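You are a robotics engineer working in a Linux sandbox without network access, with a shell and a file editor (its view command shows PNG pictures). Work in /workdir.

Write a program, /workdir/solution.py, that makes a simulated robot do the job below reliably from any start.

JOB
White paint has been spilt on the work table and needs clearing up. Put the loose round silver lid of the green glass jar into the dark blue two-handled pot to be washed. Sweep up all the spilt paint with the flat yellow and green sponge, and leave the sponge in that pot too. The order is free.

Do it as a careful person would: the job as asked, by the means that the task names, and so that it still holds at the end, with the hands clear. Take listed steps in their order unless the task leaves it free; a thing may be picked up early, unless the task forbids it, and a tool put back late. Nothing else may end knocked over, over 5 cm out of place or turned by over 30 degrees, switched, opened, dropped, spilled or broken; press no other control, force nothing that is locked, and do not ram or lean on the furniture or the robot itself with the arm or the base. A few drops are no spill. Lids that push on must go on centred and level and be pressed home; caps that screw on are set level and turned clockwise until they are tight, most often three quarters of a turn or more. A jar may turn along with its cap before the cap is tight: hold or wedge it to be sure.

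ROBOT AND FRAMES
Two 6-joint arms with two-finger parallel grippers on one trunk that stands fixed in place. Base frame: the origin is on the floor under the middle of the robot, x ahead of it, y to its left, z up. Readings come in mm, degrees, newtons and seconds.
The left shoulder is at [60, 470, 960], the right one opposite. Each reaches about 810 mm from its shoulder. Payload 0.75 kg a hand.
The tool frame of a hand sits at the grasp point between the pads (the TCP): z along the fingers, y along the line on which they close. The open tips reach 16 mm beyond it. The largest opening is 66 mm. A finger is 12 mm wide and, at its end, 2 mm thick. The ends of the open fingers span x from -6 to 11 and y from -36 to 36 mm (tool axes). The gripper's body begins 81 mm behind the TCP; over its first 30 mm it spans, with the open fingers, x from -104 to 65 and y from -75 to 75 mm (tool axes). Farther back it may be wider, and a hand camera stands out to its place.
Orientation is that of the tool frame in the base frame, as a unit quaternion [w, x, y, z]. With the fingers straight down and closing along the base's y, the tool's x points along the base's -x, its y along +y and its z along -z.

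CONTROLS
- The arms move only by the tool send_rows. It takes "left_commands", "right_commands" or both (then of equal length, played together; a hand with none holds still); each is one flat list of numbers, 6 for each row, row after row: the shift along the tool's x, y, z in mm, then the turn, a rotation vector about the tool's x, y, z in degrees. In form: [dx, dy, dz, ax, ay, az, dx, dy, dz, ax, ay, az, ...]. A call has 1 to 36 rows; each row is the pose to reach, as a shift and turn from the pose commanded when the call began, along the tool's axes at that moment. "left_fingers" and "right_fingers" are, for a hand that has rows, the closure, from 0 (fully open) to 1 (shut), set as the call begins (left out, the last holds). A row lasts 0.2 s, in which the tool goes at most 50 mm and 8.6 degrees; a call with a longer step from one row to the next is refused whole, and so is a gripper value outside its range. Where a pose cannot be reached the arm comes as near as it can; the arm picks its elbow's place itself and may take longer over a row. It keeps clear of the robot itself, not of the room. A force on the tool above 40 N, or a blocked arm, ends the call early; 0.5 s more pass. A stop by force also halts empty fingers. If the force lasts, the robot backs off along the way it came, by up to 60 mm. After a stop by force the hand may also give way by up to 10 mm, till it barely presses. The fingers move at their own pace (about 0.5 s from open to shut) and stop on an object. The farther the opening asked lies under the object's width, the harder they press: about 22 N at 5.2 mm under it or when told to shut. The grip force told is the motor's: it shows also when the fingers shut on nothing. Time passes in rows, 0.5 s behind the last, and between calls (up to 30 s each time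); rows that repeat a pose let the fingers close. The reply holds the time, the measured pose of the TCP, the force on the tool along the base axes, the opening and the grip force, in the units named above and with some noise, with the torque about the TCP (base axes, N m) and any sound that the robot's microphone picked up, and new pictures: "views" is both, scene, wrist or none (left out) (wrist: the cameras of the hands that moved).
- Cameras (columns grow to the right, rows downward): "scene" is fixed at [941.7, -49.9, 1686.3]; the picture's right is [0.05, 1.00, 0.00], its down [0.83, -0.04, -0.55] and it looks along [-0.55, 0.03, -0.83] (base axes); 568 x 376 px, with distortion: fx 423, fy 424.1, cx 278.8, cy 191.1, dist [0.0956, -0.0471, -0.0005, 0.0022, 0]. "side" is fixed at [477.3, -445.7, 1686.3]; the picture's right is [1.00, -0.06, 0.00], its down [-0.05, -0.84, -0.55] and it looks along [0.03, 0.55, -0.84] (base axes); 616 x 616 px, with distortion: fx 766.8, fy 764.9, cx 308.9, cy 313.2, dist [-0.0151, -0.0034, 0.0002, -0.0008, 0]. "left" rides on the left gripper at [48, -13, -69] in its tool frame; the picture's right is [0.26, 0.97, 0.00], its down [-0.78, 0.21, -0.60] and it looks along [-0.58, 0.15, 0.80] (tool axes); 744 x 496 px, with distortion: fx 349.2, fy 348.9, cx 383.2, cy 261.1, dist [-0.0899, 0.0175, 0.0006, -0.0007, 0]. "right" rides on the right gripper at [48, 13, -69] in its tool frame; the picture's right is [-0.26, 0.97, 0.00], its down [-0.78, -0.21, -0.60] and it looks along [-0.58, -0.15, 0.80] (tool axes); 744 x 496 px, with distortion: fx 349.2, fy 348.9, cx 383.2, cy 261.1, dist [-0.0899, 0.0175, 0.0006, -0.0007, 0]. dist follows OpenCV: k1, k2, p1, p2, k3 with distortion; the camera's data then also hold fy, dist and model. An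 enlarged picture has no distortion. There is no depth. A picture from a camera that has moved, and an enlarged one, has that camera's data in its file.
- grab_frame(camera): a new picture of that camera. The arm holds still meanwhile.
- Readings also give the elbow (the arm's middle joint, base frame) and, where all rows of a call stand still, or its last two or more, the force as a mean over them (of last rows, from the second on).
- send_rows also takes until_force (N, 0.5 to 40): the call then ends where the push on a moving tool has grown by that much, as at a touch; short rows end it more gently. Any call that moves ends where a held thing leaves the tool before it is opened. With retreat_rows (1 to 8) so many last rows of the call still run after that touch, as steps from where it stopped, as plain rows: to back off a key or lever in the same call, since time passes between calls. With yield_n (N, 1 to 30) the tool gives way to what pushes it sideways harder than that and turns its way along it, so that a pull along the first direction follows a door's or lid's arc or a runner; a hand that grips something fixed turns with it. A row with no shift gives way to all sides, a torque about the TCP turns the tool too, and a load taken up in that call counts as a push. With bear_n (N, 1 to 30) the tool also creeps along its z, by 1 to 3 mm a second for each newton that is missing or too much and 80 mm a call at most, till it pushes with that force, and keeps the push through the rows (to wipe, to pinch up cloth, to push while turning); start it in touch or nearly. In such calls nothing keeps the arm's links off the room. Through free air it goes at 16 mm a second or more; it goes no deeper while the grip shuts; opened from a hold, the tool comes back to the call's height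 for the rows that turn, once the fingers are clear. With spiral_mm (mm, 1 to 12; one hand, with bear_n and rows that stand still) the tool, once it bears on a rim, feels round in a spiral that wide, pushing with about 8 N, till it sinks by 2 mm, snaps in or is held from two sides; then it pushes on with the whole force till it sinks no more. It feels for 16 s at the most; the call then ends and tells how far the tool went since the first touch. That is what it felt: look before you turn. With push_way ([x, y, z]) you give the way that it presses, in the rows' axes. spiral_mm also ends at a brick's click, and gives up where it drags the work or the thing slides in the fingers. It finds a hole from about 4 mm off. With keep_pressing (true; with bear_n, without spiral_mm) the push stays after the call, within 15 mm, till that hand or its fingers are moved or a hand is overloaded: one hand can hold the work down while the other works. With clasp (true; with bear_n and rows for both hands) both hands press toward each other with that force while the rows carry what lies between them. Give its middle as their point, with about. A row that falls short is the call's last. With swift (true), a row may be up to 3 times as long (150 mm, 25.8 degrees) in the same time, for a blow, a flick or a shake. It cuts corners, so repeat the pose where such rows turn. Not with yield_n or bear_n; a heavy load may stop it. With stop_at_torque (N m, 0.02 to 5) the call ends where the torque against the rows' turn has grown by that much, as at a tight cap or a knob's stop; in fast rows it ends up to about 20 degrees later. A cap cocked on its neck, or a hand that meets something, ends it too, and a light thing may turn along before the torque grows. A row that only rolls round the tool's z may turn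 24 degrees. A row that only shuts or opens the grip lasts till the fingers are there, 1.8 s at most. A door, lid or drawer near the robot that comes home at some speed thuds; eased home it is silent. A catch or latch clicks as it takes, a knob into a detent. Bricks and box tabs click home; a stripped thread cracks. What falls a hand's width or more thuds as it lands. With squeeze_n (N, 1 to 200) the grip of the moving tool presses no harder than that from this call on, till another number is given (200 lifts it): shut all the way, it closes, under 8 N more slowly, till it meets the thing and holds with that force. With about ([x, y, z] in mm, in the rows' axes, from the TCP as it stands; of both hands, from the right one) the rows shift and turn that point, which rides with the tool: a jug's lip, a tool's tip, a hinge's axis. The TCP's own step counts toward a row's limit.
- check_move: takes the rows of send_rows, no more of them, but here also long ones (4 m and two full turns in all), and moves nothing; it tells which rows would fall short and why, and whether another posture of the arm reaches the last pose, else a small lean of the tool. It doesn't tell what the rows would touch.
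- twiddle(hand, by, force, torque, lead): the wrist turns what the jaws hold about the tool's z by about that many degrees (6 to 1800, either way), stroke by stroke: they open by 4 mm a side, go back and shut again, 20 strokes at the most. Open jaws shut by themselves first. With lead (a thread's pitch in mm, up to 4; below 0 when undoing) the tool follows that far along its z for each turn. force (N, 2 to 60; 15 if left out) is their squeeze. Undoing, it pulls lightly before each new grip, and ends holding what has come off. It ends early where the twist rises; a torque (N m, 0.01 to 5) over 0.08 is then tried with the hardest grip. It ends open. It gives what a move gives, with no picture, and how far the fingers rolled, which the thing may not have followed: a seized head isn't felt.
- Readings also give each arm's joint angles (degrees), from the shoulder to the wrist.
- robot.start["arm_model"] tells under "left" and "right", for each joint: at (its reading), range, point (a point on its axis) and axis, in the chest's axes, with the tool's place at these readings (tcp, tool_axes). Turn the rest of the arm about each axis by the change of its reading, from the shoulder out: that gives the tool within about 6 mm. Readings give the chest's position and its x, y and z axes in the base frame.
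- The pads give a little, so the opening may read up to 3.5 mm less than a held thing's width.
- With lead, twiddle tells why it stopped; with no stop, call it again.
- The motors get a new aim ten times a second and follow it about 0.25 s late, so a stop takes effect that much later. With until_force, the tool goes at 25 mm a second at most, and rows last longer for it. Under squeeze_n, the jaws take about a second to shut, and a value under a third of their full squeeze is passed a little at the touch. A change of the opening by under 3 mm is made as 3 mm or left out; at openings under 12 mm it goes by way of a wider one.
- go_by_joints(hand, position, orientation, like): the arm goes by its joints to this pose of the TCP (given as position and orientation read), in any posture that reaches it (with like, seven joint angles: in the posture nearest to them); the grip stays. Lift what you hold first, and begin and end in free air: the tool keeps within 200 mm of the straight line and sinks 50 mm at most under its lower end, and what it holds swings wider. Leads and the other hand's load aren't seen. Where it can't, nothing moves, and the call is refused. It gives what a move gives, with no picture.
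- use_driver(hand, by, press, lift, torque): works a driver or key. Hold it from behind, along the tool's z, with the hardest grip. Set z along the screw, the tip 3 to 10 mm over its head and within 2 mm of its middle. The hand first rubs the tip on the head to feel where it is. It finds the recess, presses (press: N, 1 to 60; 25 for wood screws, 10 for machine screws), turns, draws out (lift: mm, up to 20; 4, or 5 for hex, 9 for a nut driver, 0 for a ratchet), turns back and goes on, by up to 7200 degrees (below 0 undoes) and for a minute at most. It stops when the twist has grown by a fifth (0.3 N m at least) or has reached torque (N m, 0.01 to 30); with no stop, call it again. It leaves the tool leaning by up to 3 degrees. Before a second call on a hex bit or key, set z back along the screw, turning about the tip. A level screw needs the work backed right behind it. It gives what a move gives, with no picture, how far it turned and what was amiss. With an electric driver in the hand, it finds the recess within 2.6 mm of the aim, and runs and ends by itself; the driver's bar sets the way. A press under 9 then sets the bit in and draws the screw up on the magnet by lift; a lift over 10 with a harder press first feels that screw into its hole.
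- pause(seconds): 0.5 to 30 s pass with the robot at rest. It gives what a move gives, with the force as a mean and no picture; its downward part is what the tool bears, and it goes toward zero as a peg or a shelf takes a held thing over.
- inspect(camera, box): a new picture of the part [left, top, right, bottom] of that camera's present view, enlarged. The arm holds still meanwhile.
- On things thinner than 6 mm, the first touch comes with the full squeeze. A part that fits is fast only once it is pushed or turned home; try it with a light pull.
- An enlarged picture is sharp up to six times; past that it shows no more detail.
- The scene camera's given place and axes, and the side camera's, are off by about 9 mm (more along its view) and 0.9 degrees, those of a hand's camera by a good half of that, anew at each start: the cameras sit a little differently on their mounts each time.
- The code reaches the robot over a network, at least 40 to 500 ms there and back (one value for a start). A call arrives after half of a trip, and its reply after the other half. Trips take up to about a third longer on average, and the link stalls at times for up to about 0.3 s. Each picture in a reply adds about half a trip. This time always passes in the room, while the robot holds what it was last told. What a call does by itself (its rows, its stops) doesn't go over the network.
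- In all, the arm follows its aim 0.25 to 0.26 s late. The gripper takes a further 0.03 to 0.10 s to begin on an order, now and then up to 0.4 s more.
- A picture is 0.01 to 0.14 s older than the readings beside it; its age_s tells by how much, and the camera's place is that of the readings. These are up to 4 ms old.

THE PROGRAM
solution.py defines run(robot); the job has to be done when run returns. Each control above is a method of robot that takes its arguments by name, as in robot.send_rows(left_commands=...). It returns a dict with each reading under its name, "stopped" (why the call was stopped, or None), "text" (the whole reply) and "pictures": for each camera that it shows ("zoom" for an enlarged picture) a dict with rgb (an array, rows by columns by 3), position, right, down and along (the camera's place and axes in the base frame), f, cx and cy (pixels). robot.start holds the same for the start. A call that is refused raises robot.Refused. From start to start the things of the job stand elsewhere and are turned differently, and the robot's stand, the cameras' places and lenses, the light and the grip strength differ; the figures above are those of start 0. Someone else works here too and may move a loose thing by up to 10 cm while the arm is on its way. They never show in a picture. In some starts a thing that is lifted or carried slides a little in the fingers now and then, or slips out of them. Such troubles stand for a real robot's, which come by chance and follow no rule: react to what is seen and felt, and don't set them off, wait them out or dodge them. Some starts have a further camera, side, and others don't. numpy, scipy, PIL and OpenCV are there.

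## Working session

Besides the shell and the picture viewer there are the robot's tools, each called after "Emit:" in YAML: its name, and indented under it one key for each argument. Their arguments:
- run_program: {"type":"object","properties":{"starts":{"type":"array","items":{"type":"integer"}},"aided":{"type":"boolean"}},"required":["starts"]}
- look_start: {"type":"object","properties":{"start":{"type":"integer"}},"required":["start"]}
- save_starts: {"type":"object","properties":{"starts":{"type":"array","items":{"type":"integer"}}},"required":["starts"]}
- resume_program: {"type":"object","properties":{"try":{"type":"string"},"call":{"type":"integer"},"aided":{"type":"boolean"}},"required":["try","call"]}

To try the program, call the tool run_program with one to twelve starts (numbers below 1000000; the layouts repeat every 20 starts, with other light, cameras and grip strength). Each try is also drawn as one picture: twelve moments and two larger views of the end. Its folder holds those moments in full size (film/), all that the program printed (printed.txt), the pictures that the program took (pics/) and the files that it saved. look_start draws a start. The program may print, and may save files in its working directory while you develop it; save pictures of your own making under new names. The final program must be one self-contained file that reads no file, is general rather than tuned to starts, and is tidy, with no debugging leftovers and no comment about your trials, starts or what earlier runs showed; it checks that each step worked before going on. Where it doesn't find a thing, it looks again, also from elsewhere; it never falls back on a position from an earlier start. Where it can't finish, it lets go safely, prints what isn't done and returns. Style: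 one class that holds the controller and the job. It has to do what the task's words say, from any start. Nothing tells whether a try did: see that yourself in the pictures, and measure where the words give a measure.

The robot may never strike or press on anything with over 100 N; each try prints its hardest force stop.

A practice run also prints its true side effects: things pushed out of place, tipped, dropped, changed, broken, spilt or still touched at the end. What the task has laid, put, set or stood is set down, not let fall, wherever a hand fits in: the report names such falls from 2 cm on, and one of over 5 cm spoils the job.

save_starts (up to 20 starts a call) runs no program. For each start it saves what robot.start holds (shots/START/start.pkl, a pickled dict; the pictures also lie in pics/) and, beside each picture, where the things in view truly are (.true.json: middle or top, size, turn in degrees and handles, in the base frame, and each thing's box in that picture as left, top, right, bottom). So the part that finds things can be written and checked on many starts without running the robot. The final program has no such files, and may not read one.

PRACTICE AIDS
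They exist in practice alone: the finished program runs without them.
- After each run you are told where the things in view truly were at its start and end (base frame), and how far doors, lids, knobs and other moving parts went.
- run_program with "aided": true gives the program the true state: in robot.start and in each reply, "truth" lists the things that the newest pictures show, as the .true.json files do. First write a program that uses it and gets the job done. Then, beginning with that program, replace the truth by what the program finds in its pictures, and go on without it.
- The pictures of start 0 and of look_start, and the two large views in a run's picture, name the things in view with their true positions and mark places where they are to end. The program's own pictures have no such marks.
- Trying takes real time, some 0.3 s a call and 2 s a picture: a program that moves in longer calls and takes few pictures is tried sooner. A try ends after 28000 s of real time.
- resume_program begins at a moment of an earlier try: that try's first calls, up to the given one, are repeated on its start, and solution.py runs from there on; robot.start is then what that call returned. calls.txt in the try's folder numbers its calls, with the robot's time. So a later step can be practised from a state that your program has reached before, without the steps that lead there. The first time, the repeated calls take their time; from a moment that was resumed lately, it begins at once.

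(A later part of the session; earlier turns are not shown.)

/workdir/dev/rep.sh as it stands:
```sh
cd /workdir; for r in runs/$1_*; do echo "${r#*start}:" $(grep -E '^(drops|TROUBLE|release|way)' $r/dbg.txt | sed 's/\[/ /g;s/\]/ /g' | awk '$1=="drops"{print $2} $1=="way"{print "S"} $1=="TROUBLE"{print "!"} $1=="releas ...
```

Emit:
run_program:
  starts: [77716,110,7730,201,322,445,566,687,808,929,1052,1173]

```text
start 77716: the program ran to its end; ended at 346 s after 126 calls; force stops 0; side effects: none; picture: runs/032_start77716/film.png
truly, at the start (base frame, mm): jar lid middle [590.0, 230.0, 867.0], turned 90.0 degrees; enamel dye pot middle [655.0, 70.0, 910.0], turned -180.0 degrees; sponge middle [594.0, -79.0, 876.0]
truly, at the end (base frame, mm): jar lid middle [665.0, 25.0, 871.0], turned 68.0 degrees; enamel dye pot middle [648.0, 71.0, 910.0], turned 179.0 degrees; sponge middle [652.0, 82.0, 896.0]; pigment jar middle [630.0, 310.0, 914.0], turned 4.0 degrees; coat button middle [800.0, -285.0, 862.0], turned 142.0 degrees; coat button middle [800.0, -320.0, 862.0], turned 56.0 degrees; plywood hang tag middle [800.0, 229.0, 862.0], turned -101.0 degrees; coat button middle [835.0, -285.0, 862.0], turned -48.0 degrees; coat button middle [835.0, -320.0, 862.0], turned 165.0 degrees; badge blank middle [810.0, -170.0, 863.0], turned -90.0 degrees; plywood hang tag middle [850.0, 259.0, 862.0], turned -79.0 degrees; leather fob middle [800.0, -500.0, 863.0], turned 90.0 degrees; embossing folder middle [840.0, 470.0, 862.0], turned 90.0 degrees; plywood hang tag middle [900.0, 289.0, 862.0], turned -75.0 degrees; leather fob middle [845.0, -480.0, 863.0], turned 87.0 degrees; badge blank middle [840.0, -95.0, 863.0], turned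 -90.0 degrees
The job is done.

start 110: the program ran to its end; ended at 352 s after 131 calls; force stops 0; side effects: none; picture: runs/032_start110/film.png
truly, at the start (base frame, mm): jar lid middle [590.0, 180.0, 867.0], turned 90.0 degrees; enamel dye pot middle [634.0, 4.0, 910.0], turned 0.0 degrees; sponge middle [641.0, -144.0, 876.0]
truly, at the end (base frame, mm): jar lid middle [655.0, -38.0, 871.0], turned 101.0 degrees; enamel dye pot middle [633.0, 6.0, 910.0], turned -1.0 degrees; sponge middle [638.0, 19.0, 897.0]; pigment jar middle [698.0, 431.0, 914.0], turned 109.0 degrees; coat button middle [800.0, -335.0, 862.0], turned 142.0 degrees; coat button middle [800.0, -370.0, 862.0], turned 56.0 degrees; badge blank middle [810.0, -220.0, 863.0], turned -90.0 degrees; plywood hang tag middle [800.0, 179.0, 862.0], turned -101.0 degrees; coat button middle [835.0, -335.0, 862.0], turned -48.0 degrees; coat button middle [835.0, -370.0, 862.0], turned 165.0 degrees; plywood hang tag middle [850.0, 209.0, 862.0], turned -79.0 degrees; embossing folder middle [840.0, 420.0, 862.0], turned 90.0 degrees; badge blank middle [840.0, -145.0, 863.0], turned -90.0 degrees; badge blank middle [810.0, -70.0, 863.0], turned -90.0 degrees; plywood hang tag middle [900.0, 239.0, 862.0], turned -75.0 degrees; leather fob middle [800.0, -550.0, 863.0], turned 90.0 degrees
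truly, parts that move: badge press ram slides from 0 (shut) to 42 (open) mm: -0 at the start, -0 to -0 on the way, -0 at the end
The job is done.

start 7730: the program ran to its end; ended at 366 s after 132 calls; force stops 0; side effects: none; picture: runs/032_start7730/film.png
truly, at the start (base frame, mm): jar lid middle [590.0, 180.0, 867.0], turned 90.0 degrees; enamel dye pot middle [634.0, 4.0, 910.0], turned 0.0 degrees; sponge middle [641.0, -144.0, 876.0]
truly, at the end (base frame, mm): jar lid middle [677.0, -23.0, 871.0], turned 87.0 degrees; enamel dye pot middle [635.0, 5.0, 910.0], turned -1.0 degrees; sponge middle [630.0, 4.0, 905.0]; pigment jar middle [698.0, 431.0, 914.0], turned 109.0 degrees; coat button middle [800.0, -335.0, 862.0], turned 142.0 degrees; coat button middle [800.0, -370.0, 862.0], turned 56.0 degrees; badge blank middle [810.0, -220.0, 863.0], turned -90.0 degrees; plywood hang tag middle [800.0, 179.0, 862.0], turned -101.0 degrees; coat button middle [835.0, -335.0, 862.0], turned -48.0 degrees; coat button middle [835.0, -370.0, 862.0], turned 165.0 degrees; plywood hang tag middle [850.0, 209.0, 862.0], turned -79.0 degrees; embossing folder middle [840.0, 420.0, 862.0], turned 90.0 degrees; badge blank middle [840.0, -145.0, 863.0], turned -90.0 degrees; badge blank middle [810.0, -70.0, 863.0], turned -90.0 degrees; plywood hang tag middle [900.0, 239.0, 862.0], turned -75.0 degrees; leather fob middle [800.0, -550.0, 863.0], turned 90.0 degrees
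truly, parts that move: hole punch ram slides from 0 (shut) to 42 (open) mm: -0 at the start, -0 to -0 on the way, -0 at the end; badge press ram slides from 0 (shut) to 42 (open) mm: -0 at the start, -0 to -0 on the way, -0 at the end
The job is done.

start 201: the program ran to its end; ended at 493 s after 160 calls; force stops 0; side effects: none; picture: runs/032_start201/film.png
truly, at the start (base frame, mm): jar lid middle [590.0, 230.0, 867.0], turned 90.0 degrees; enamel dye pot middle [655.0, 70.0, 910.0], turned -180.0 degrees; sponge middle [632.0, -85.0, 876.0]
truly, at the end (base frame, mm): jar lid middle [745.0, 84.0, 871.0], turned 77.0 degrees; enamel dye pot middle [708.0, 117.0, 910.0], turned -179.0 degrees; sponge middle [702.0, 117.0, 905.0]; pigment jar middle [757.0, 335.0, 914.0], turned -41.0 degrees; coat button middle [800.0, -320.0, 862.0], turned 56.0 degrees; coat button middle [800.0, -285.0, 862.0], turned 142.0 degrees; plywood hang tag middle [800.0, 229.0, 862.0], turned -101.0 degrees; coat button middle [835.0, -320.0, 862.0], turned 165.0 degrees; coat button middle [835.0, -285.0, 862.0], turned -48.0 degrees; badge blank middle [810.0, -170.0, 863.0], turned -90.0 degrees; plywood hang tag middle [850.0, 259.0, 862.0], turned -79.0 degrees; leather fob middle [800.0, -500.0, 863.0], turned 90.0 degrees; embossing folder middle [840.0, 470.0, 862.0], turned 90.0 degrees; leather fob middle [845.0, -480.0, 863.0], turned 87.0 degrees; plywood hang tag middle [900.0, 289.0, 862.0], turned -75.0 degrees; badge blank middle [840.0, -95.0, 863.0], turned -90.0 degrees
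truly, parts that move: badge press ram slides from 0 (shut) to 42 (open) mm: -0 at the start, -0 to -0 on the way, -0 at the end
Trouble: the pot is not where it was.
The job is done.

start 322: the program ran to its end; ended at 343 s after 126 calls; force stops 0; side effects: none; picture: runs/032_start322/film.png
truly, at the start (base frame, mm): jar lid middle [590.0, 230.0, 867.0], turned 90.0 degrees; enamel dye pot middle [643.0, 54.0, 910.0], turned 1.0 degrees; sponge middle [600.0, -90.0, 876.0]
truly, at the end (base frame, mm): jar lid middle [686.0, 65.0, 871.0], turned 72.0 degrees; enamel dye pot middle [637.0, 56.0, 910.0], turned 2.0 degrees; sponge middle [640.0, 41.0, 896.0]; pigment jar middle [687.0, 413.0, 914.0], turned -90.0 degrees; coat button middle [800.0, -285.0, 862.0], turned 142.0 degrees; coat button middle [800.0, -320.0, 862.0], turned 56.0 degrees; plywood hang tag middle [800.0, 229.0, 862.0], turned -101.0 degrees; coat button middle [835.0, -285.0, 862.0], turned -48.0 degrees; coat button middle [835.0, -320.0, 862.0], turned 165.0 degrees; badge blank middle [810.0, -170.0, 863.0], turned -90.0 degrees; plywood hang tag middle [850.0, 259.0, 862.0], turned -79.0 degrees; leather fob middle [800.0, -500.0, 863.0], turned 90.0 degrees; embossing folder middle [840.0, 470.0, 862.0], turned 90.0 degrees; plywood hang tag middle [900.0, 289.0, 862.0], turned -75.0 degrees; leather fob middle [845.0, -480.0, 863.0], turned 87.0 degrees; badge blank middle [840.0, -95.0, 863.0], turned -90.0 degrees
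truly, parts that move: hole punch ram slides from 0 (shut) to 42 (open) mm: -0 at the start, -0 to -0 on the way, -0 at the end; hole punch lever turns from 0 (shut) to 43 (open) degrees: -0 at the start, -0 to -0 on the way, -0 at the end
The job is done.

start 445: the program ran to its end; ended at 395 s after 145 calls; force stops 0; side effects: none; picture: runs/032_start445/film.png
truly, at the start (base frame, mm): jar lid middle [590.0, 230.0, 867.0], turned 90.0 degrees; enamel dye pot middle [655.0, 70.0, 910.0], turned -180.0 degrees; sponge middle [600.0, -90.0, 876.0]
truly, at the end (base frame, mm): jar lid middle [690.0, 64.0, 871.0], turned 70.0 degrees; enamel dye pot middle [648.0, 64.0, 910.0], turned 178.0 degrees; sponge middle [639.0, 42.0, 896.0]; pigment jar middle [722.0, 470.0, 914.0], turned -10.0 degrees; coat button middle [800.0, -285.0, 862.0], turned 142.0 degrees; coat button middle [800.0, -320.0, 862.0], turned 56.0 degrees; plywood hang tag middle [800.0, 229.0, 862.0], turned -101.0 degrees; coat button middle [835.0, -285.0, 862.0], turned -48.0 degrees; coat button middle [835.0, -320.0, 862.0], turned 165.0 degrees; badge blank middle [810.0, -170.0, 863.0], turned -90.0 degrees; plywood hang tag middle [850.0, 259.0, 862.0], turned -79.0 degrees; leather fob middle [800.0, -500.0, 863.0], turned 90.0 degrees; embossing folder middle [840.0, 470.0, 862.0], turned 90.0 degrees; leather fob middle [845.0, -480.0, 863.0], turned 87.0 degrees; plywood hang tag middle [900.0, 289.0, 862.0], turned -75.0 degrees; badge blank middle [840.0, -95.0, 863.0], turned -90.0 degrees
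truly, parts that move: hole punch ram slides from 0 (shut) to 42 (open) mm: -0 at the start, -0 to -0 on the way, -0 at the end; hole punch lever turns from 0 (shut) to 43 (open) degrees: -0 at the start, -0 to -0 on the way, -0 at the end; badge press ram slides from 0 (shut) to 42 (open) mm: -0 at the start, -0 to -0 on the way, -0 at the end
The job is done.

start 566: the program ran to its end; ended at 335 s after 127 calls; force stops 0; side effects: none; picture: runs/032_start566/film.png
truly, at the start (base frame, mm): jar lid middle [590.0, 230.0, 867.0], turned 90.0 degrees; enamel dye pot middle [655.0, 70.0, 910.0], turned -180.0 degrees; sponge middle [638.0, -85.0, 876.0]
truly, at the end (base frame, mm): jar lid middle [702.0, 80.0, 871.0], turned 91.0 degrees; enamel dye pot middle [650.0, 66.0, 910.0], turned 179.0 degrees; sponge middle [638.0, 25.0, 880.0]; pigment jar middle [604.0, 450.0, 914.0], turned -80.0 degrees; coat button middle [800.0, -285.0, 862.0], turned 142.0 degrees; coat button middle [800.0, -320.0, 862.0], turned 56.0 degrees; plywood hang tag middle [800.0, 229.0, 862.0], turned -101.0 degrees; coat button middle [835.0, -285.0, 862.0], turned -48.0 degrees; coat button middle [835.0, -320.0, 862.0], turned 165.0 degrees; badge blank middle [810.0, -170.0, 863.0], turned -90.0 degrees; plywood hang tag middle [850.0, 259.0, 862.0], turned -79.0 degrees; leather fob middle [800.0, -500.0, 863.0], turned 90.0 degrees; leather fob middle [845.0, -480.0, 863.0], turned 87.0 degrees; plywood hang tag middle [900.0, 289.0, 862.0], turned -75.0 degrees; badge blank middle [840.0, -95.0, 863.0], turned -90.0 degrees; leather fob middle [890.0, -460.0, 863.0], turned 101.0 degrees
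truly, parts that move: hole punch ram slides from 0 (shut) to 42 (open) mm: -0 at the start, -0 to -0 on the way, -0 at the end; hole punch lever turns from 0 (shut) to 43 (open) degrees: -0 at the start, -0 to -0 on the way, -0 at the end; badge press ram slides from 0 (shut) to 42 (open) mm: -0 at the start, -0 to -0 on the way, -0 at the end
The job is done.

start 687: the program ran to its end; ended at 376 s after 144 calls; force stops 0; side effects: none; picture: runs/032_start687/film.png
truly, at the start (base frame, mm): jar lid middle [590.0, 230.0, 867.0], turned 90.0 degrees; enamel dye pot middle [682.0, 67.0, 910.0], turned -178.0 degrees; sponge middle [600.0, -90.0, 876.0]
truly, at the end (base frame, mm): jar lid middle [664.0, 74.0, 871.0], turned 65.0 degrees; enamel dye pot middle [614.0, 70.0, 910.0], turned 179.0 degrees; sponge middle [616.0, 52.0, 896.0]; pigment jar middle [693.0, 395.0, 914.0], turned 125.0 degrees; coat button middle [800.0, -285.0, 862.0], turned 142.0 degrees; coat button middle [800.0, -320.0, 862.0], turned 56.0 degrees; plywood hang tag middle [800.0, 229.0, 862.0], turned -101.0 degrees; coat button middle [835.0, -285.0, 862.0], turned -48.0 degrees; coat button middle [835.0, -320.0, 862.0], turned 165.0 degrees; badge blank middle [810.0, -170.0, 863.0], turned -90.0 degrees; plywood hang tag middle [850.0, 259.0, 862.0], turned -79.0 degrees; leather fob middle [800.0, -500.0, 863.0], turned 90.0 degrees; embossing folder middle [840.0, 470.0, 862.0], turned 90.0 degrees; leather fob middle [845.0, -480.0, 863.0], turned 87.0 degrees; plywood hang tag middle [900.0, 289.0, 862.0], turned -75.0 degrees; badge blank middle [840.0, -95.0, 863.0], turned -90.0 degrees
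truly, parts that move: hole punch ram slides from 0 (shut) to 42 (open) mm: -0 at the start, -0 to -0 on the way, -0 at the end; hole punch lever turns from 0 (shut) to 43 (open) degrees: -0 at the start, -0 to -0 on the way, -0 at the end; badge press ram slides from 0 (shut) to 42 (open) mm: -0 at the start, -0 to -0 on the way, -0 at the end
Trouble: the pot is not where it was.
The job is done.

start 808: the program ran to its end; ended at 377 s after 127 calls; force stops 0; side effects: none; picture: runs/032_start808/film.png
truly, at the start (base frame, mm): jar lid middle [590.0, 230.0, 867.0], turned 90.0 degrees; enamel dye pot middle [639.0, 71.0, 910.0], turned -174.0 degrees; sponge middle [600.0, -90.0, 876.0]
truly, at the end (base frame, mm): jar lid middle [681.0, 69.0, 871.0], turned 58.0 degrees; enamel dye pot middle [634.0, 68.0, 910.0], turned -177.0 degrees; sponge middle [620.0, 25.0, 880.0]; pigment jar middle [624.0, 331.0, 914.0], turned 86.0 degrees; coat button middle [800.0, -285.0, 862.0], turned 142.0 degrees; coat button middle [800.0, -320.0, 862.0], turned 56.0 degrees; plywood hang tag middle [800.0, 229.0, 862.0], turned -101.0 degrees; coat button middle [835.0, -285.0, 862.0], turned -48.0 degrees; coat button middle [835.0, -320.0, 862.0], turned 165.0 degrees; badge blank middle [810.0, -170.0, 863.0], turned -90.0 degrees; plywood hang tag middle [850.0, 259.0, 862.0], turned -79.0 degrees; leather fob middle [800.0, -500.0, 863.0], turned 90.0 degrees; embossing folder middle [840.0, 470.0, 862.0], turned 90.0 degrees; leather fob middle [845.0, -480.0, 863.0], turned 87.0 degrees; plywood hang tag middle [900.0, 289.0, 862.0], turned -75.0 degrees; badge blank middle [840.0, -95.0, 863.0], turned -90.0 degrees
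truly, parts that move: hole punch ram slides from 0 (shut) to 42 (open) mm: -0 at the start, -0 to -0 on the way, -0 at the end; hole punch lever turns from 0 (shut) to 43 (open) degrees: -0 at the start, -0 to -0 on the way, -0 at the end
The job is done.

start 929: the program ran to its end; ended at 367 s after 126 calls; force stops 0; side effects: none; picture: runs/032_start929/film.png
truly, at the start (base frame, mm): jar lid middle [590.0, 230.0, 867.0], turned 90.0 degrees; enamel dye pot middle [655.0, 70.0, 910.0], turned -180.0 degrees; sponge middle [642.0, -82.0, 876.0]
truly, at the end (base frame, mm): jar lid middle [697.0, 73.0, 871.0], turned 62.0 degrees; enamel dye pot middle [650.0, 73.0, 910.0], turned 180.0 degrees; sponge middle [641.0, 51.0, 896.0]; pigment jar middle [717.0, 352.0, 914.0], turned -158.0 degrees; coat button middle [800.0, -285.0, 862.0], turned 142.0 degrees; coat button middle [800.0, -320.0, 862.0], turned 56.0 degrees; plywood hang tag middle [800.0, 229.0, 862.0], turned -101.0 degrees; coat button middle [835.0, -285.0, 862.0], turned -48.0 degrees; coat button middle [835.0, -320.0, 862.0], turned 165.0 degrees; badge blank middle [810.0, -170.0, 863.0], turned -90.0 degrees; plywood hang tag middle [850.0, 259.0, 862.0], turned -79.0 degrees; leather fob middle [800.0, -500.0, 863.0], turned 90.0 degrees; embossing folder middle [840.0, 470.0, 862.0], turned 90.0 degrees; plywood hang tag middle [900.0, 289.0, 862.0], turned -75.0 degrees; leather fob middle [845.0, -480.0, 863.0], turned 87.0 degrees; badge blank middle [840.0, -95.0, 863.0], turned -90.0 degrees
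truly, parts that move: hole punch ram slides from 0 (shut) to 42 (open) mm: -0 at the start, -0 to -0 on the way, -0 at the end; hole punch lever turns from 0 (shut) to 43 (open) degrees: -0 at the start, -0 to -0 on the way, -0 at the end; badge press ram slides from 0 (shut) to 42 (open) mm: -0 at the start, -0 to -0 on the way, -0 at the end
The job is done.

start 1052: the program ran to its end; ended at 346 s after 125 calls; force stops 0; side effects: none; picture: runs/032_start1052/film.png
truly, at the start (base frame, mm): jar lid middle [590.0, 230.0, 867.0], turned 90.0 degrees; enamel dye pot middle [644.0, 73.0, 910.0], turned -4.0 degrees; sponge middle [595.0, -82.0, 876.0]
truly, at the end (base frame, mm): jar lid middle [654.0, 18.0, 871.0], turned 94.0 degrees; enamel dye pot middle [638.0, 68.0, 910.0], turned -5.0 degrees; sponge middle [653.0, 77.0, 896.0]; pigment jar middle [621.0, 413.0, 914.0], turned -113.0 degrees; coat button middle [800.0, -285.0, 862.0], turned 142.0 degrees; coat button middle [800.0, -320.0, 862.0], turned 56.0 degrees; plywood hang tag middle [800.0, 229.0, 862.0], turned -101.0 degrees; coat button middle [835.0, -285.0, 862.0], turned -48.0 degrees; coat button middle [835.0, -320.0, 862.0], turned 165.0 degrees; badge blank middle [810.0, -170.0, 863.0], turned -90.0 degrees; plywood hang tag middle [850.0, 259.0, 862.0], turned -79.0 degrees; leather fob middle [800.0, -500.0, 863.0], turned 90.0 degrees; embossing folder middle [840.0, 470.0, 862.0], turned 90.0 degrees; plywood hang tag middle [900.0, 289.0, 862.0], turned -75.0 degrees; leather fob middle [845.0, -480.0, 863.0], turned 87.0 degrees; badge blank middle [840.0, -95.0, 863.0], turned -90.0 degrees
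The job is done.

start 1173: the program ran to its end; ended at 343 s after 126 calls; force stops 0; side effects: none; picture: runs/032_start1173/film.png
truly, at the start (base frame, mm): jar lid middle [590.0, 230.0, 867.0], turned 90.0 degrees; enamel dye pot middle [655.0, 70.0, 910.0], turned -180.0 degrees; sponge middle [661.0, -83.0, 876.0]
truly, at the end (base frame, mm): jar lid middle [701.0, 84.0, 871.0], turned 77.0 degrees; enamel dye pot middle [651.0, 80.0, 910.0], turned -180.0 degrees; sponge middle [649.0, 60.0, 897.0]; pigment jar middle [660.0, 379.0, 914.0], turned -101.0 degrees; coat button middle [800.0, -285.0, 862.0], turned 142.0 degrees; coat button middle [800.0, -320.0, 862.0], turned 56.0 degrees; plywood hang tag middle [800.0, 229.0, 862.0], turned -101.0 degrees; coat button middle [835.0, -285.0, 862.0], turned -48.0 degrees; coat button middle [835.0, -320.0, 862.0], turned 165.0 degrees; badge blank middle [810.0, -170.0, 863.0], turned -90.0 degrees; plywood hang tag middle [850.0, 259.0, 862.0], turned -79.0 degrees; leather fob middle [800.0, -500.0, 863.0], turned 90.0 degrees; embossing folder middle [840.0, 470.0, 862.0], turned 90.0 degrees; plywood hang tag middle [900.0, 289.0, 862.0], turned -75.0 degrees; leather fob middle [845.0, -480.0, 863.0], turned 87.0 degrees; badge blank middle [840.0, -95.0, 863.0], turned -90.0 degrees
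truly, parts that move: hole punch ram slides from 0 (shut) to 42 (open) mm: -0 at the start, -0 to -0 on the way, -0 at the end; hole punch lever turns from 0 (shut) to 43 (open) degrees: -0 at the start, -0 to -0 on the way, -0 at the end; badge press ram slides from 0 (shut) to 42 (open) mm: -0 at the start, -0 to -0 on the way, -0 at the end
The job is done.
```

```bash
cd /workdir; bash dev/rep.sh 032; cat dev/ends.py
```

```text
1052: S lid(z882.5 r572 D656) S 0 0 sponge(z905.5 r562 D647) S
110: S S lid(z881.4 r572 D659) 0 0 sponge(z905.6 r572 D653) S
1173: S lid(z883. r572 D657) S 0 0 sponge(z905.5 r559 D640) S
201: S ! S S lid(z873.5 r575 D653) S 0 0 sponge(z915.4 r517 D638) S
322: S lid(z882.4 r572 D659) S 0 0 sponge(z905.5 r561 D639) S
445: S lid(z883.2 r572 D657) S 4 0 0 sponge(z905.7 r562 D644) S
566: S lid(z884.3 r572 D657) S 0 0 sponge(z905.8 r572 D647) S
687: S ! S lid(z882.9 r572 D657) S 0 0 sponge(z905.3 r567 D639) S
7730: S S lid(z872.8 r581 D652) 0 0 sponge(z915.7 r534 D645) S
77716: S lid(z883.5 r572 D658) S 0 0 sponge(z905.4 r572 D653) S
808: S lid(z882.7 r572 D659) S 0 0 sponge(z916.1 r542 D649) S
929: S lid(z881.7 r572 D659) S 0 0 sponge(z905.4 r540 D633) S
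# montage of the last zoom (wiped area) and the last pot view of each try
import sys,glob,pickle,cv2,numpy as np
ims=[]
for r in sorted(glob.glob('/workdir/runs/%s_*'%sys.argv[1])):
    zs=sorted(glob.glob(r+'/pics/*zoom*.png')); f=sorted(glob.glob(r+'/film/*.png'))[-1]
    z=cv2.resize(cv2.imread(zs[-1]),(280,200),interpolation=cv2.INTER_AREA) if zs else np.zeros((200,280,3),'uint8')
    e=cv2.imread(f); h,w=e.shape[:2]; e=cv2.resize(e[int(h*.4):,int(w*.1):int(w*.75)],(300,200),interpolation=cv2.INTER_AREA)
    im=np.hstack([z,e]); cv2.putText(im,r.split('start')[-1],(4,18),0,.6,(0,0,255),2); ims.append(im)
while len(ims)%3: ims.append(ims[0]*0)
cv2.imwrite('/workdir/view/ends.png',np.vstack([np.hstack(ims[i:i+3]) for i in range(0,len(ims),3)]))
```

View /workdir/view/ends.png

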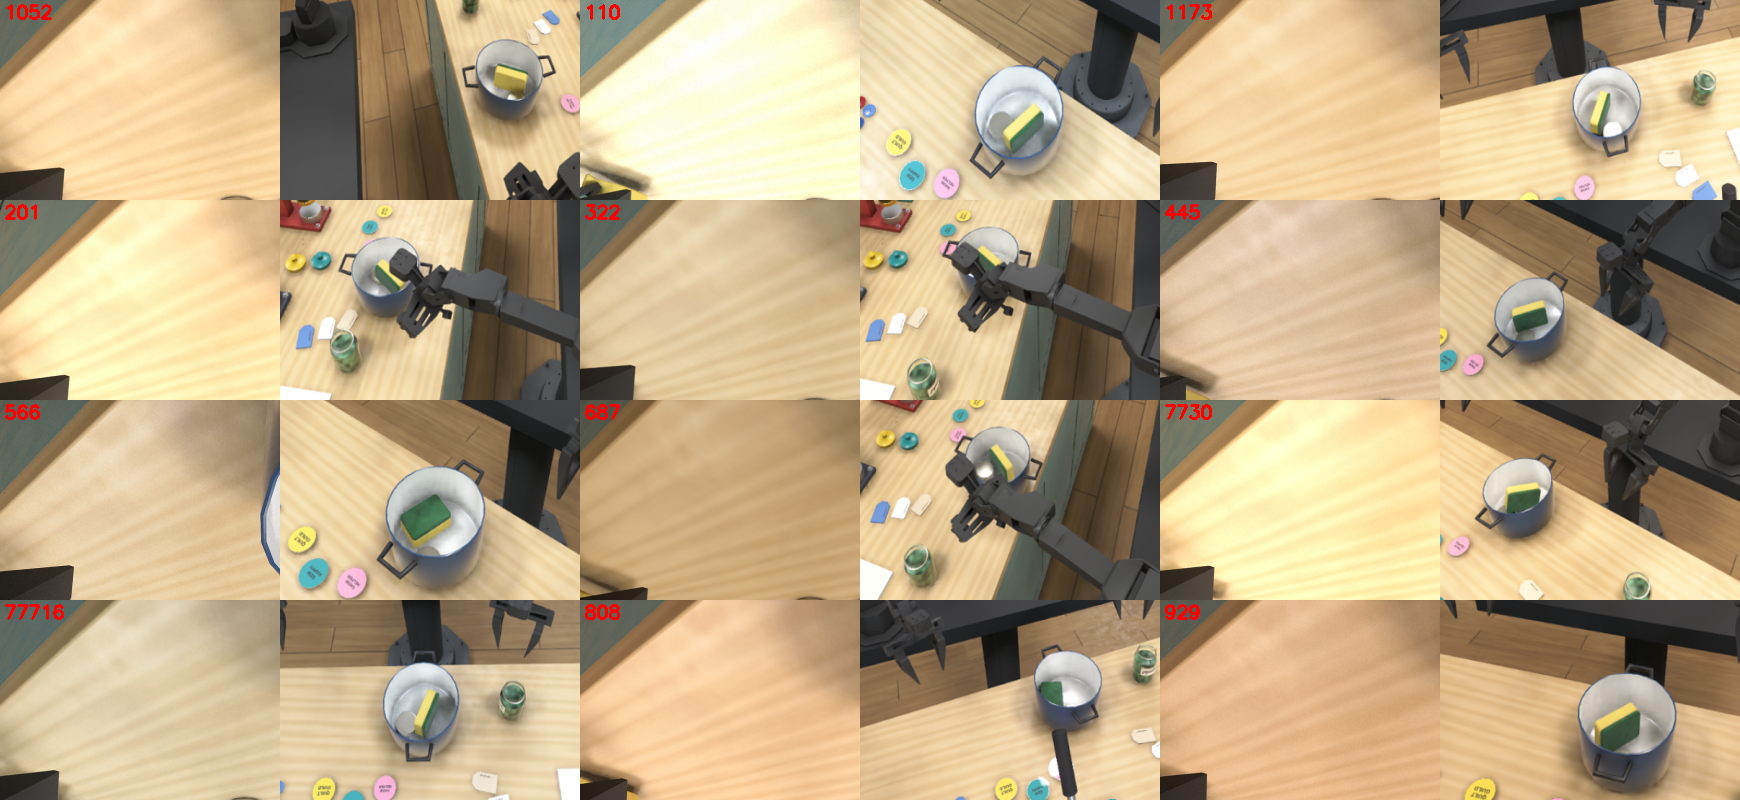

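Emit:
run_program:
  starts: [135240,218763,304884,417391,529014,636475,741958,853619,962130,170500,281347,392828]

```text
start 135240: the program ran to its end; ended at 378 s after 130 calls; force stops 0; side effects: none; picture: runs/033_start135240/film.png
truly, at the start (base frame, mm): jar lid middle [590.0, 180.0, 867.0], turned 90.0 degrees; enamel dye pot middle [611.0, 17.0, 910.0], turned 174.0 degrees; sponge middle [600.0, -140.0, 876.0]
truly, at the end (base frame, mm): jar lid middle [649.0, -6.0, 871.0], turned 87.0 degrees; enamel dye pot middle [611.0, 24.0, 910.0], turned 178.0 degrees; sponge middle [605.0, 26.0, 905.0]; pigment jar middle [714.0, 214.0, 914.0], turned 19.0 degrees; coat button middle [800.0, -335.0, 862.0], turned 142.0 degrees; coat button middle [800.0, -370.0, 862.0], turned 56.0 degrees; badge blank middle [810.0, -220.0, 863.0], turned -90.0 degrees; plywood hang tag middle [800.0, 179.0, 862.0], turned -101.0 degrees; coat button middle [835.0, -335.0, 862.0], turned -48.0 degrees; coat button middle [835.0, -370.0, 862.0], turned 165.0 degrees; plywood hang tag middle [850.0, 209.0, 862.0], turned -79.0 degrees; embossing folder middle [840.0, 420.0, 862.0], turned 90.0 degrees; badge blank middle [840.0, -145.0, 863.0], turned -90.0 degrees; badge blank middle [810.0, -70.0, 863.0], turned -90.0 degrees; plywood hang tag middle [900.0, 239.0, 862.0], turned -75.0 degrees; leather fob middle [800.0, -550.0, 863.0], turned 90.0 degrees
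The job is done.

start 218763: the program ran to its end; ended at 342 s after 114 calls; force stops 0; side effects: none; picture: runs/033_start218763/film.png
truly, at the start (base frame, mm): jar lid middle [590.0, 280.0, 867.0], turned 90.0 degrees; enamel dye pot middle [655.0, 120.0, 910.0], turned -180.0 degrees; sponge middle [586.0, -32.0, 876.0]
truly, at the end (base frame, mm): jar lid middle [692.0, 92.0, 871.0], turned 79.0 degrees; enamel dye pot middle [650.0, 122.0, 910.0], turned 177.0 degrees; sponge middle [648.0, 121.0, 906.0]; pigment jar middle [691.0, 316.0, 914.0], turned 164.0 degrees; plywood hang tag middle [800.0, 279.0, 862.0], turned -101.0 degrees; coat button middle [800.0, -270.0, 862.0], turned 56.0 degrees; coat button middle [800.0, -235.0, 862.0], turned 142.0 degrees; coat button middle [835.0, -270.0, 862.0], turned 165.0 degrees; coat button middle [835.0, -235.0, 862.0], turned -48.0 degrees; plywood hang tag middle [850.0, 309.0, 862.0], turned -79.0 degrees; leather fob middle [800.0, -450.0, 863.0], turned 90.0 degrees; badge blank middle [810.0, -120.0, 863.0], turned -90.0 degrees; leather fob middle [845.0, -430.0, 863.0], turned 87.0 degrees; plywood hang tag middle [900.0, 339.0, 862.0], turned -75.0 degrees; leather fob middle [890.0, -410.0, 863.0], turned 101.0 degrees; embossing folder middle [840.0, 520.0, 862.0], turned 90.0 degrees
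truly, parts that move: badge press ram slides from 0 (shut) to 42 (open) mm: -0 at the start, -0 to -0 on the way, -0 at the end
The job is done.

start 304884: the program ran to its end; ended at 351 s after 126 calls; force stops 0; side effects: none; picture: runs/033_start304884/film.png
truly, at the start (base frame, mm): jar lid middle [590.0, 230.0, 867.0], turned 90.0 degrees; enamel dye pot middle [636.0, 70.0, 910.0], turned 2.0 degrees; sponge middle [600.0, -90.0, 876.0]
truly, at the end (base frame, mm): jar lid middle [677.0, 72.0, 871.0], turned 75.0 degrees; enamel dye pot middle [633.0, 66.0, 910.0], turned -1.0 degrees; sponge middle [600.0, 37.0, 880.0]; pigment jar middle [740.0, 355.0, 914.0], turned 76.0 degrees; coat button middle [800.0, -285.0, 862.0], turned 142.0 degrees; coat button middle [800.0, -320.0, 862.0], turned 56.0 degrees; plywood hang tag middle [800.0, 229.0, 862.0], turned -101.0 degrees; coat button middle [835.0, -285.0, 862.0], turned -48.0 degrees; coat button middle [835.0, -320.0, 862.0], turned 165.0 degrees; badge blank middle [810.0, -170.0, 863.0], turned -90.0 degrees; plywood hang tag middle [850.0, 259.0, 862.0], turned -79.0 degrees; leather fob middle [800.0, -500.0, 863.0], turned 90.0 degrees; embossing folder middle [840.0, 470.0, 862.0], turned 90.0 degrees; plywood hang tag middle [900.0, 289.0, 862.0], turned -75.0 degrees; leather fob middle [845.0, -480.0, 863.0], turned 87.0 degrees; badge blank middle [840.0, -95.0, 863.0], turned -90.0 degrees
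truly, parts that move: hole punch ram slides from 0 (shut) to 42 (open) mm: -0 at the start, -0 to -0 on the way, -0 at the end; hole punch lever turns from 0 (shut) to 43 (open) degrees: -0 at the start, -0 to -0 on the way, -0 at the end
The job is done.

start 417391: the program ran to its end; ended at 424 s after 141 calls; force stops 0; side effects: none; picture: runs/033_start417391/film.png
truly, at the start (base frame, mm): jar lid middle [590.0, 230.0, 867.0], turned 90.0 degrees; enamel dye pot middle [655.0, 70.0, 910.0], turned -180.0 degrees; sponge middle [600.0, -90.0, 876.0]
truly, at the end (base frame, mm): jar lid middle [676.0, 33.0, 871.0], turned 84.0 degrees; enamel dye pot middle [649.0, 73.0, 910.0], turned 178.0 degrees; sponge middle [677.0, 103.0, 880.0]; pigment jar middle [682.0, 437.0, 914.0], turned -67.0 degrees; coat button middle [800.0, -285.0, 862.0], turned 142.0 degrees; coat button middle [800.0, -320.0, 862.0], turned 56.0 degrees; plywood hang tag middle [800.0, 229.0, 862.0], turned -101.0 degrees; coat button middle [835.0, -285.0, 862.0], turned -48.0 degrees; coat button middle [835.0, -320.0, 862.0], turned 165.0 degrees; badge blank middle [810.0, -170.0, 863.0], turned -90.0 degrees; plywood hang tag middle [850.0, 259.0, 862.0], turned -79.0 degrees; leather fob middle [800.0, -500.0, 863.0], turned 90.0 degrees; embossing folder middle [840.0, 470.0, 862.0], turned 90.0 degrees; leather fob middle [845.0, -480.0, 863.0], turned 87.0 degrees; plywood hang tag middle [900.0, 289.0, 862.0], turned -75.0 degrees; badge blank middle [840.0, -95.0, 863.0], turned -90.0 degrees
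The job is done.

start 529014: the program ran to its end; ended at 381 s after 143 calls; force stops 0; side effects: none; picture: runs/033_start529014/film.png
truly, at the start (base frame, mm): jar lid middle [590.0, 230.0, 867.0], turned 90.0 degrees; enamel dye pot middle [655.0, 70.0, 910.0], turned -180.0 degrees; sponge middle [573.0, -84.0, 876.0]
truly, at the end (base frame, mm): jar lid middle [749.0, 56.0, 871.0], turned 91.0 degrees; enamel dye pot middle [734.0, 103.0, 910.0], turned -180.0 degrees; sponge middle [750.0, 112.0, 896.0]; pigment jar middle [668.0, 469.0, 914.0], turned -108.0 degrees; coat button middle [800.0, -285.0, 862.0], turned 142.0 degrees; coat button middle [800.0, -320.0, 862.0], turned 56.0 degrees; plywood hang tag middle [800.0, 229.0, 862.0], turned -101.0 degrees; coat button middle [835.0, -285.0, 862.0], turned -48.0 degrees; coat button middle [835.0, -320.0, 862.0], turned 165.0 degrees; badge blank middle [810.0, -170.0, 863.0], turned -90.0 degrees; plywood hang tag middle [850.0, 259.0, 862.0], turned -79.0 degrees; leather fob middle [800.0, -500.0, 863.0], turned 90.0 degrees; embossing folder middle [840.0, 470.0, 862.0], turned 90.0 degrees; leather fob middle [845.0, -480.0, 863.0], turned 87.0 degrees; plywood hang tag middle [900.0, 289.0, 862.0], turned -75.0 degrees; badge blank middle [840.0, -95.0, 863.0], turned -90.0 degrees
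Trouble: the pot is not where it was.
The job is done.

start 636475: the program ran to its end; ended at 390 s after 127 calls; force stops 0; side effects: none; picture: runs/033_start636475/film.png
truly, at the start (base frame, mm): jar lid middle [590.0, 230.0, 867.0], turned 90.0 degrees; enamel dye pot middle [655.0, 70.0, 910.0], turned -180.0 degrees; sponge middle [613.0, -88.0, 876.0]
truly, at the end (base frame, mm): jar lid middle [682.0, 38.0, 871.0], turned 81.0 degrees; enamel dye pot middle [648.0, 72.0, 910.0], turned 178.0 degrees; sponge middle [642.0, 78.0, 905.0]; pigment jar middle [653.0, 407.0, 914.0], turned -91.0 degrees; coat button middle [800.0, -285.0, 862.0], turned 142.0 degrees; coat button middle [800.0, -320.0, 862.0], turned 56.0 degrees; plywood hang tag middle [800.0, 229.0, 862.0], turned -101.0 degrees; coat button middle [835.0, -285.0, 862.0], turned -48.0 degrees; coat button middle [835.0, -320.0, 862.0], turned 165.0 degrees; badge blank middle [810.0, -170.0, 863.0], turned -90.0 degrees; plywood hang tag middle [850.0, 259.0, 862.0], turned -79.0 degrees; leather fob middle [800.0, -500.0, 863.0], turned 90.0 degrees; embossing folder middle [840.0, 470.0, 862.0], turned 90.0 degrees; plywood hang tag middle [900.0, 289.0, 862.0], turned -75.0 degrees; leather fob middle [845.0, -480.0, 863.0], turned 87.0 degrees; badge blank middle [840.0, -95.0, 863.0], turned -90.0 degrees
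The job is done.

start 741958: the program ran to its end; ended at 337 s after 126 calls; force stops 0; side effects: none; picture: runs/033_start741958/film.png
truly, at the start (base frame, mm): jar lid middle [590.0, 230.0, 867.0], turned 90.0 degrees; enamel dye pot middle [655.0, 70.0, 910.0], turned -180.0 degrees; sponge middle [600.0, -90.0, 876.0]
truly, at the end (base frame, mm): jar lid middle [685.0, 32.0, 871.0], turned 77.0 degrees; enamel dye pot middle [647.0, 65.0, 910.0], turned 177.0 degrees; sponge middle [647.0, 68.0, 906.0]; pigment jar middle [609.0, 412.0, 914.0], turned 19.0 degrees; coat button middle [800.0, -285.0, 862.0], turned 142.0 degrees; coat button middle [800.0, -320.0, 862.0], turned 56.0 degrees; plywood hang tag middle [800.0, 229.0, 862.0], turned -101.0 degrees; coat button middle [835.0, -285.0, 862.0], turned -48.0 degrees; coat button middle [835.0, -320.0, 862.0], turned 165.0 degrees; badge blank middle [810.0, -170.0, 863.0], turned -90.0 degrees; plywood hang tag middle [850.0, 259.0, 862.0], turned -79.0 degrees; leather fob middle [800.0, -500.0, 863.0], turned 90.0 degrees; embossing folder middle [840.0, 470.0, 862.0], turned 90.0 degrees; plywood hang tag middle [900.0, 289.0, 862.0], turned -75.0 degrees; leather fob middle [845.0, -480.0, 863.0], turned 87.0 degrees; badge blank middle [840.0, -95.0, 863.0], turned -90.0 degrees
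The job is done.

start 853619: the program ran to its end; ended at 349 s after 126 calls; force stops 0; side effects: none; picture: runs/033_start853619/film.png
truly, at the start (base frame, mm): jar lid middle [590.0, 230.0, 867.0], turned 90.0 degrees; enamel dye pot middle [668.0, 73.0, 910.0], turned -7.0 degrees; sponge middle [600.0, -90.0, 876.0]
truly, at the end (base frame, mm): jar lid middle [696.0, 39.0, 871.0], turned 86.0 degrees; enamel dye pot middle [662.0, 75.0, 910.0], turned -6.0 degrees; sponge middle [662.0, 80.0, 905.0]; pigment jar middle [591.0, 416.0, 914.0], turned -44.0 degrees; coat button middle [800.0, -285.0, 862.0], turned 142.0 degrees; coat button middle [800.0, -320.0, 862.0], turned 56.0 degrees; plywood hang tag middle [800.0, 229.0, 862.0], turned -101.0 degrees; coat button middle [835.0, -285.0, 862.0], turned -48.0 degrees; coat button middle [835.0, -320.0, 862.0], turned 165.0 degrees; badge blank middle [810.0, -170.0, 863.0], turned -90.0 degrees; plywood hang tag middle [850.0, 259.0, 862.0], turned -79.0 degrees; leather fob middle [800.0, -500.0, 863.0], turned 90.0 degrees; embossing folder middle [840.0, 470.0, 862.0], turned 90.0 degrees; leather fob middle [845.0, -480.0, 863.0], turned 87.0 degrees; plywood hang tag middle [900.0, 289.0, 862.0], turned -75.0 degrees; badge blank middle [840.0, -95.0, 863.0], turned -90.0 degrees
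truly, parts that move: snap press ram slides from 0 (shut) to 42 (open) mm: -0 at the start, -0 to -0 on the way, -0 at the end
The job is done.

start 962130: the program ran to its end; ended at 375 s after 130 calls; force stops 0; side effects: none; picture: runs/033_start962130/film.png
truly, at the start (base frame, mm): jar lid middle [590.0, 180.0, 867.0], turned 90.0 degrees; enamel dye pot middle [634.0, 4.0, 910.0], turned 0.0 degrees; sponge middle [641.0, -144.0, 876.0]
truly, at the end (base frame, mm): jar lid middle [652.0, -42.0, 871.0], turned 93.0 degrees; enamel dye pot middle [632.0, 6.0, 910.0], turned 0.0 degrees; sponge middle [644.0, 15.0, 897.0]; pigment jar middle [698.0, 431.0, 914.0], turned 109.0 degrees; coat button middle [800.0, -335.0, 862.0], turned 142.0 degrees; coat button middle [800.0, -370.0, 862.0], turned 56.0 degrees; badge blank middle [810.0, -220.0, 863.0], turned -90.0 degrees; plywood hang tag middle [800.0, 179.0, 862.0], turned -101.0 degrees; coat button middle [835.0, -335.0, 862.0], turned -48.0 degrees; coat button middle [835.0, -370.0, 862.0], turned 165.0 degrees; plywood hang tag middle [850.0, 209.0, 862.0], turned -79.0 degrees; embossing folder middle [840.0, 420.0, 862.0], turned 90.0 degrees; badge blank middle [840.0, -145.0, 863.0], turned -90.0 degrees; badge blank middle [810.0, -70.0, 863.0], turned -90.0 degrees; plywood hang tag middle [900.0, 239.0, 862.0], turned -75.0 degrees; leather fob middle [800.0, -550.0, 863.0], turned 90.0 degrees
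truly, parts that move: badge press ram slides from 0 (shut) to 42 (open) mm: -0 at the start, -0 to -0 on the way, -0 at the end; snap press ram slides from 0 (shut) to 42 (open) mm: -0 at the start, -0 to -0 on the way, -0 at the end
The job is done.

start 170500: the program ran to its end; ended at 366 s after 130 calls; force stops 0; side effects: none; picture: runs/033_start170500/film.png
truly, at the start (base frame, mm): jar lid middle [590.0, 180.0, 867.0], turned 90.0 degrees; enamel dye pot middle [611.0, 17.0, 910.0], turned 174.0 degrees; sponge middle [600.0, -140.0, 876.0]
truly, at the end (base frame, mm): jar lid middle [647.0, -13.0, 871.0], turned 97.0 degrees; enamel dye pot middle [611.0, 22.0, 910.0], turned 174.0 degrees; sponge middle [607.0, 25.0, 905.0]; pigment jar middle [714.0, 214.0, 914.0], turned 19.0 degrees; coat button middle [800.0, -335.0, 862.0], turned 142.0 degrees; coat button middle [800.0, -370.0, 862.0], turned 56.0 degrees; badge blank middle [810.0, -220.0, 863.0], turned -90.0 degrees; plywood hang tag middle [800.0, 179.0, 862.0], turned -101.0 degrees; coat button middle [835.0, -335.0, 862.0], turned -48.0 degrees; coat button middle [835.0, -370.0, 862.0], turned 165.0 degrees; plywood hang tag middle [850.0, 209.0, 862.0], turned -79.0 degrees; embossing folder middle [840.0, 420.0, 862.0], turned 90.0 degrees; badge blank middle [840.0, -145.0, 863.0], turned -90.0 degrees; badge blank middle [810.0, -70.0, 863.0], turned -90.0 degrees; plywood hang tag middle [900.0, 239.0, 862.0], turned -75.0 degrees; leather fob middle [800.0, -550.0, 863.0], turned 90.0 degrees
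The job is done.

start 281347: the program ran to its end; ended at 438 s after 156 calls; force stops 0; side effects: none; picture: runs/033_start281347/film.png
truly, at the start (base frame, mm): jar lid middle [590.0, 230.0, 867.0], turned 90.0 degrees; enamel dye pot middle [682.0, 67.0, 910.0], turned -178.0 degrees; sponge middle [600.0, -90.0, 876.0]
truly, at the end (base frame, mm): jar lid middle [661.0, 102.0, 871.0], turned 83.0 degrees; enamel dye pot middle [615.0, 94.0, 910.0], turned -178.0 degrees; sponge middle [624.0, 73.0, 896.0]; pigment jar middle [693.0, 395.0, 914.0], turned 125.0 degrees; coat button middle [800.0, -285.0, 862.0], turned 142.0 degrees; coat button middle [800.0, -320.0, 862.0], turned 56.0 degrees; plywood hang tag middle [800.0, 229.0, 862.0], turned -101.0 degrees; coat button middle [835.0, -285.0, 862.0], turned -48.0 degrees; coat button middle [835.0, -320.0, 862.0], turned 165.0 degrees; badge blank middle [810.0, -170.0, 863.0], turned -90.0 degrees; plywood hang tag middle [850.0, 259.0, 862.0], turned -79.0 degrees; leather fob middle [800.0, -500.0, 863.0], turned 90.0 degrees; embossing folder middle [840.0, 470.0, 862.0], turned 90.0 degrees; plywood hang tag middle [900.0, 289.0, 862.0], turned -75.0 degrees; leather fob middle [845.0, -480.0, 863.0], turned 87.0 degrees; badge blank middle [840.0, -95.0, 863.0], turned -90.0 degrees
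truly, parts that move: hole punch ram slides from 0 (shut) to 42 (open) mm: -0 at the start, -0 to -0 on the way, -0 at the end; hole punch lever turns from 0 (shut) to 43 (open) degrees: -0 at the start, -0 to -0 on the way, -0 at the end
Trouble: the pot is not where it was.
The job is done.

start 392828: the program ran to its end; ended at 347 s after 128 calls; force stops 0; side effects: none; picture: runs/033_start392828/film.png
truly, at the start (base frame, mm): jar lid middle [590.0, 230.0, 867.0], turned 90.0 degrees; enamel dye pot middle [639.0, 71.0, 910.0], turned -174.0 degrees; sponge middle [600.0, -90.0, 876.0]; pigment jar middle [624.0, 331.0, 914.0], turned 86.0 degrees
truly, at the end (base frame, mm): jar lid middle [684.0, 72.0, 871.0], turned 62.0 degrees; enamel dye pot middle [633.0, 74.0, 910.0], turned -177.0 degrees; sponge middle [631.0, 51.0, 896.0]; pigment jar middle [624.0, 331.0, 914.0], turned 86.0 degrees; coat button middle [800.0, -285.0, 862.0], turned 142.0 degrees; coat button middle [800.0, -320.0, 862.0], turned 56.0 degrees; plywood hang tag middle [800.0, 229.0, 862.0], turned -101.0 degrees; coat button middle [835.0, -285.0, 862.0], turned -48.0 degrees; coat button middle [835.0, -320.0, 862.0], turned 165.0 degrees; badge blank middle [810.0, -170.0, 863.0], turned -90.0 degrees; plywood hang tag middle [850.0, 259.0, 862.0], turned -79.0 degrees; leather fob middle [800.0, -500.0, 863.0], turned 90.0 degrees; embossing folder middle [840.0, 470.0, 862.0], turned 90.0 degrees; leather fob middle [845.0, -480.0, 863.0], turned 87.0 degrees; plywood hang tag middle [900.0, 289.0, 862.0], turned -75.0 degrees; badge blank middle [840.0, -95.0, 863.0], turned -90.0 degrees
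truly, parts that move: hole punch ram slides from 0 (shut) to 42 (open) mm: -0 at the start, -0 to -0 on the way, -0 at the end; hole punch lever turns from 0 (shut) to 43 (open) degrees: -0 at the start, -0 to -0 on the way, -0 at the end
The job is done.
```

```bash
cd /workdir; bash dev/rep.sh 033
```

```text
135240: S S lid(z874. r576 D651) 0 0 sponge(z915.2 r532 D645) S
170500: S S lid(z878. r573 D655) 0 0 sponge(z915.7 r540 D649) S
218763: S lid(z873.5 r575 D648) 0 0 sponge(z916. r537 D648) S
281347: S ! S lid(z882.3 r572 D656) S 5 0 0 sponge(z904.7 r570 D651) S
304884: S lid(z881.2 r572 D655) S 0 0 sponge(z905. r555 D645) S
392828: S lid(z882.6 r572 D657) S 0 0 sponge(z905.3 r559 D646) S
417391: S lid(z878.2 r572 D659) S 22 0 0 sponge(z915.6 r534 D642) S
529014: S ! S lid(z882.1 r572 D656) S 0 0 sponge(z905.8 r568 D646) S
636475: S lid(z873.6 r580 D659) S 0 0 sponge(z915.6 r514 D641) S
741958: S lid(z874. r582 D657) S 0 0 sponge(z915.5 r536 D648) S
853619: S lid(z873.9 r579 D653) S 0 0 sponge(z915.4 r535 D646) S
962130: S S lid(z881.9 r572 D655) 0 0 sponge(z905.1 r565 D648) S
```

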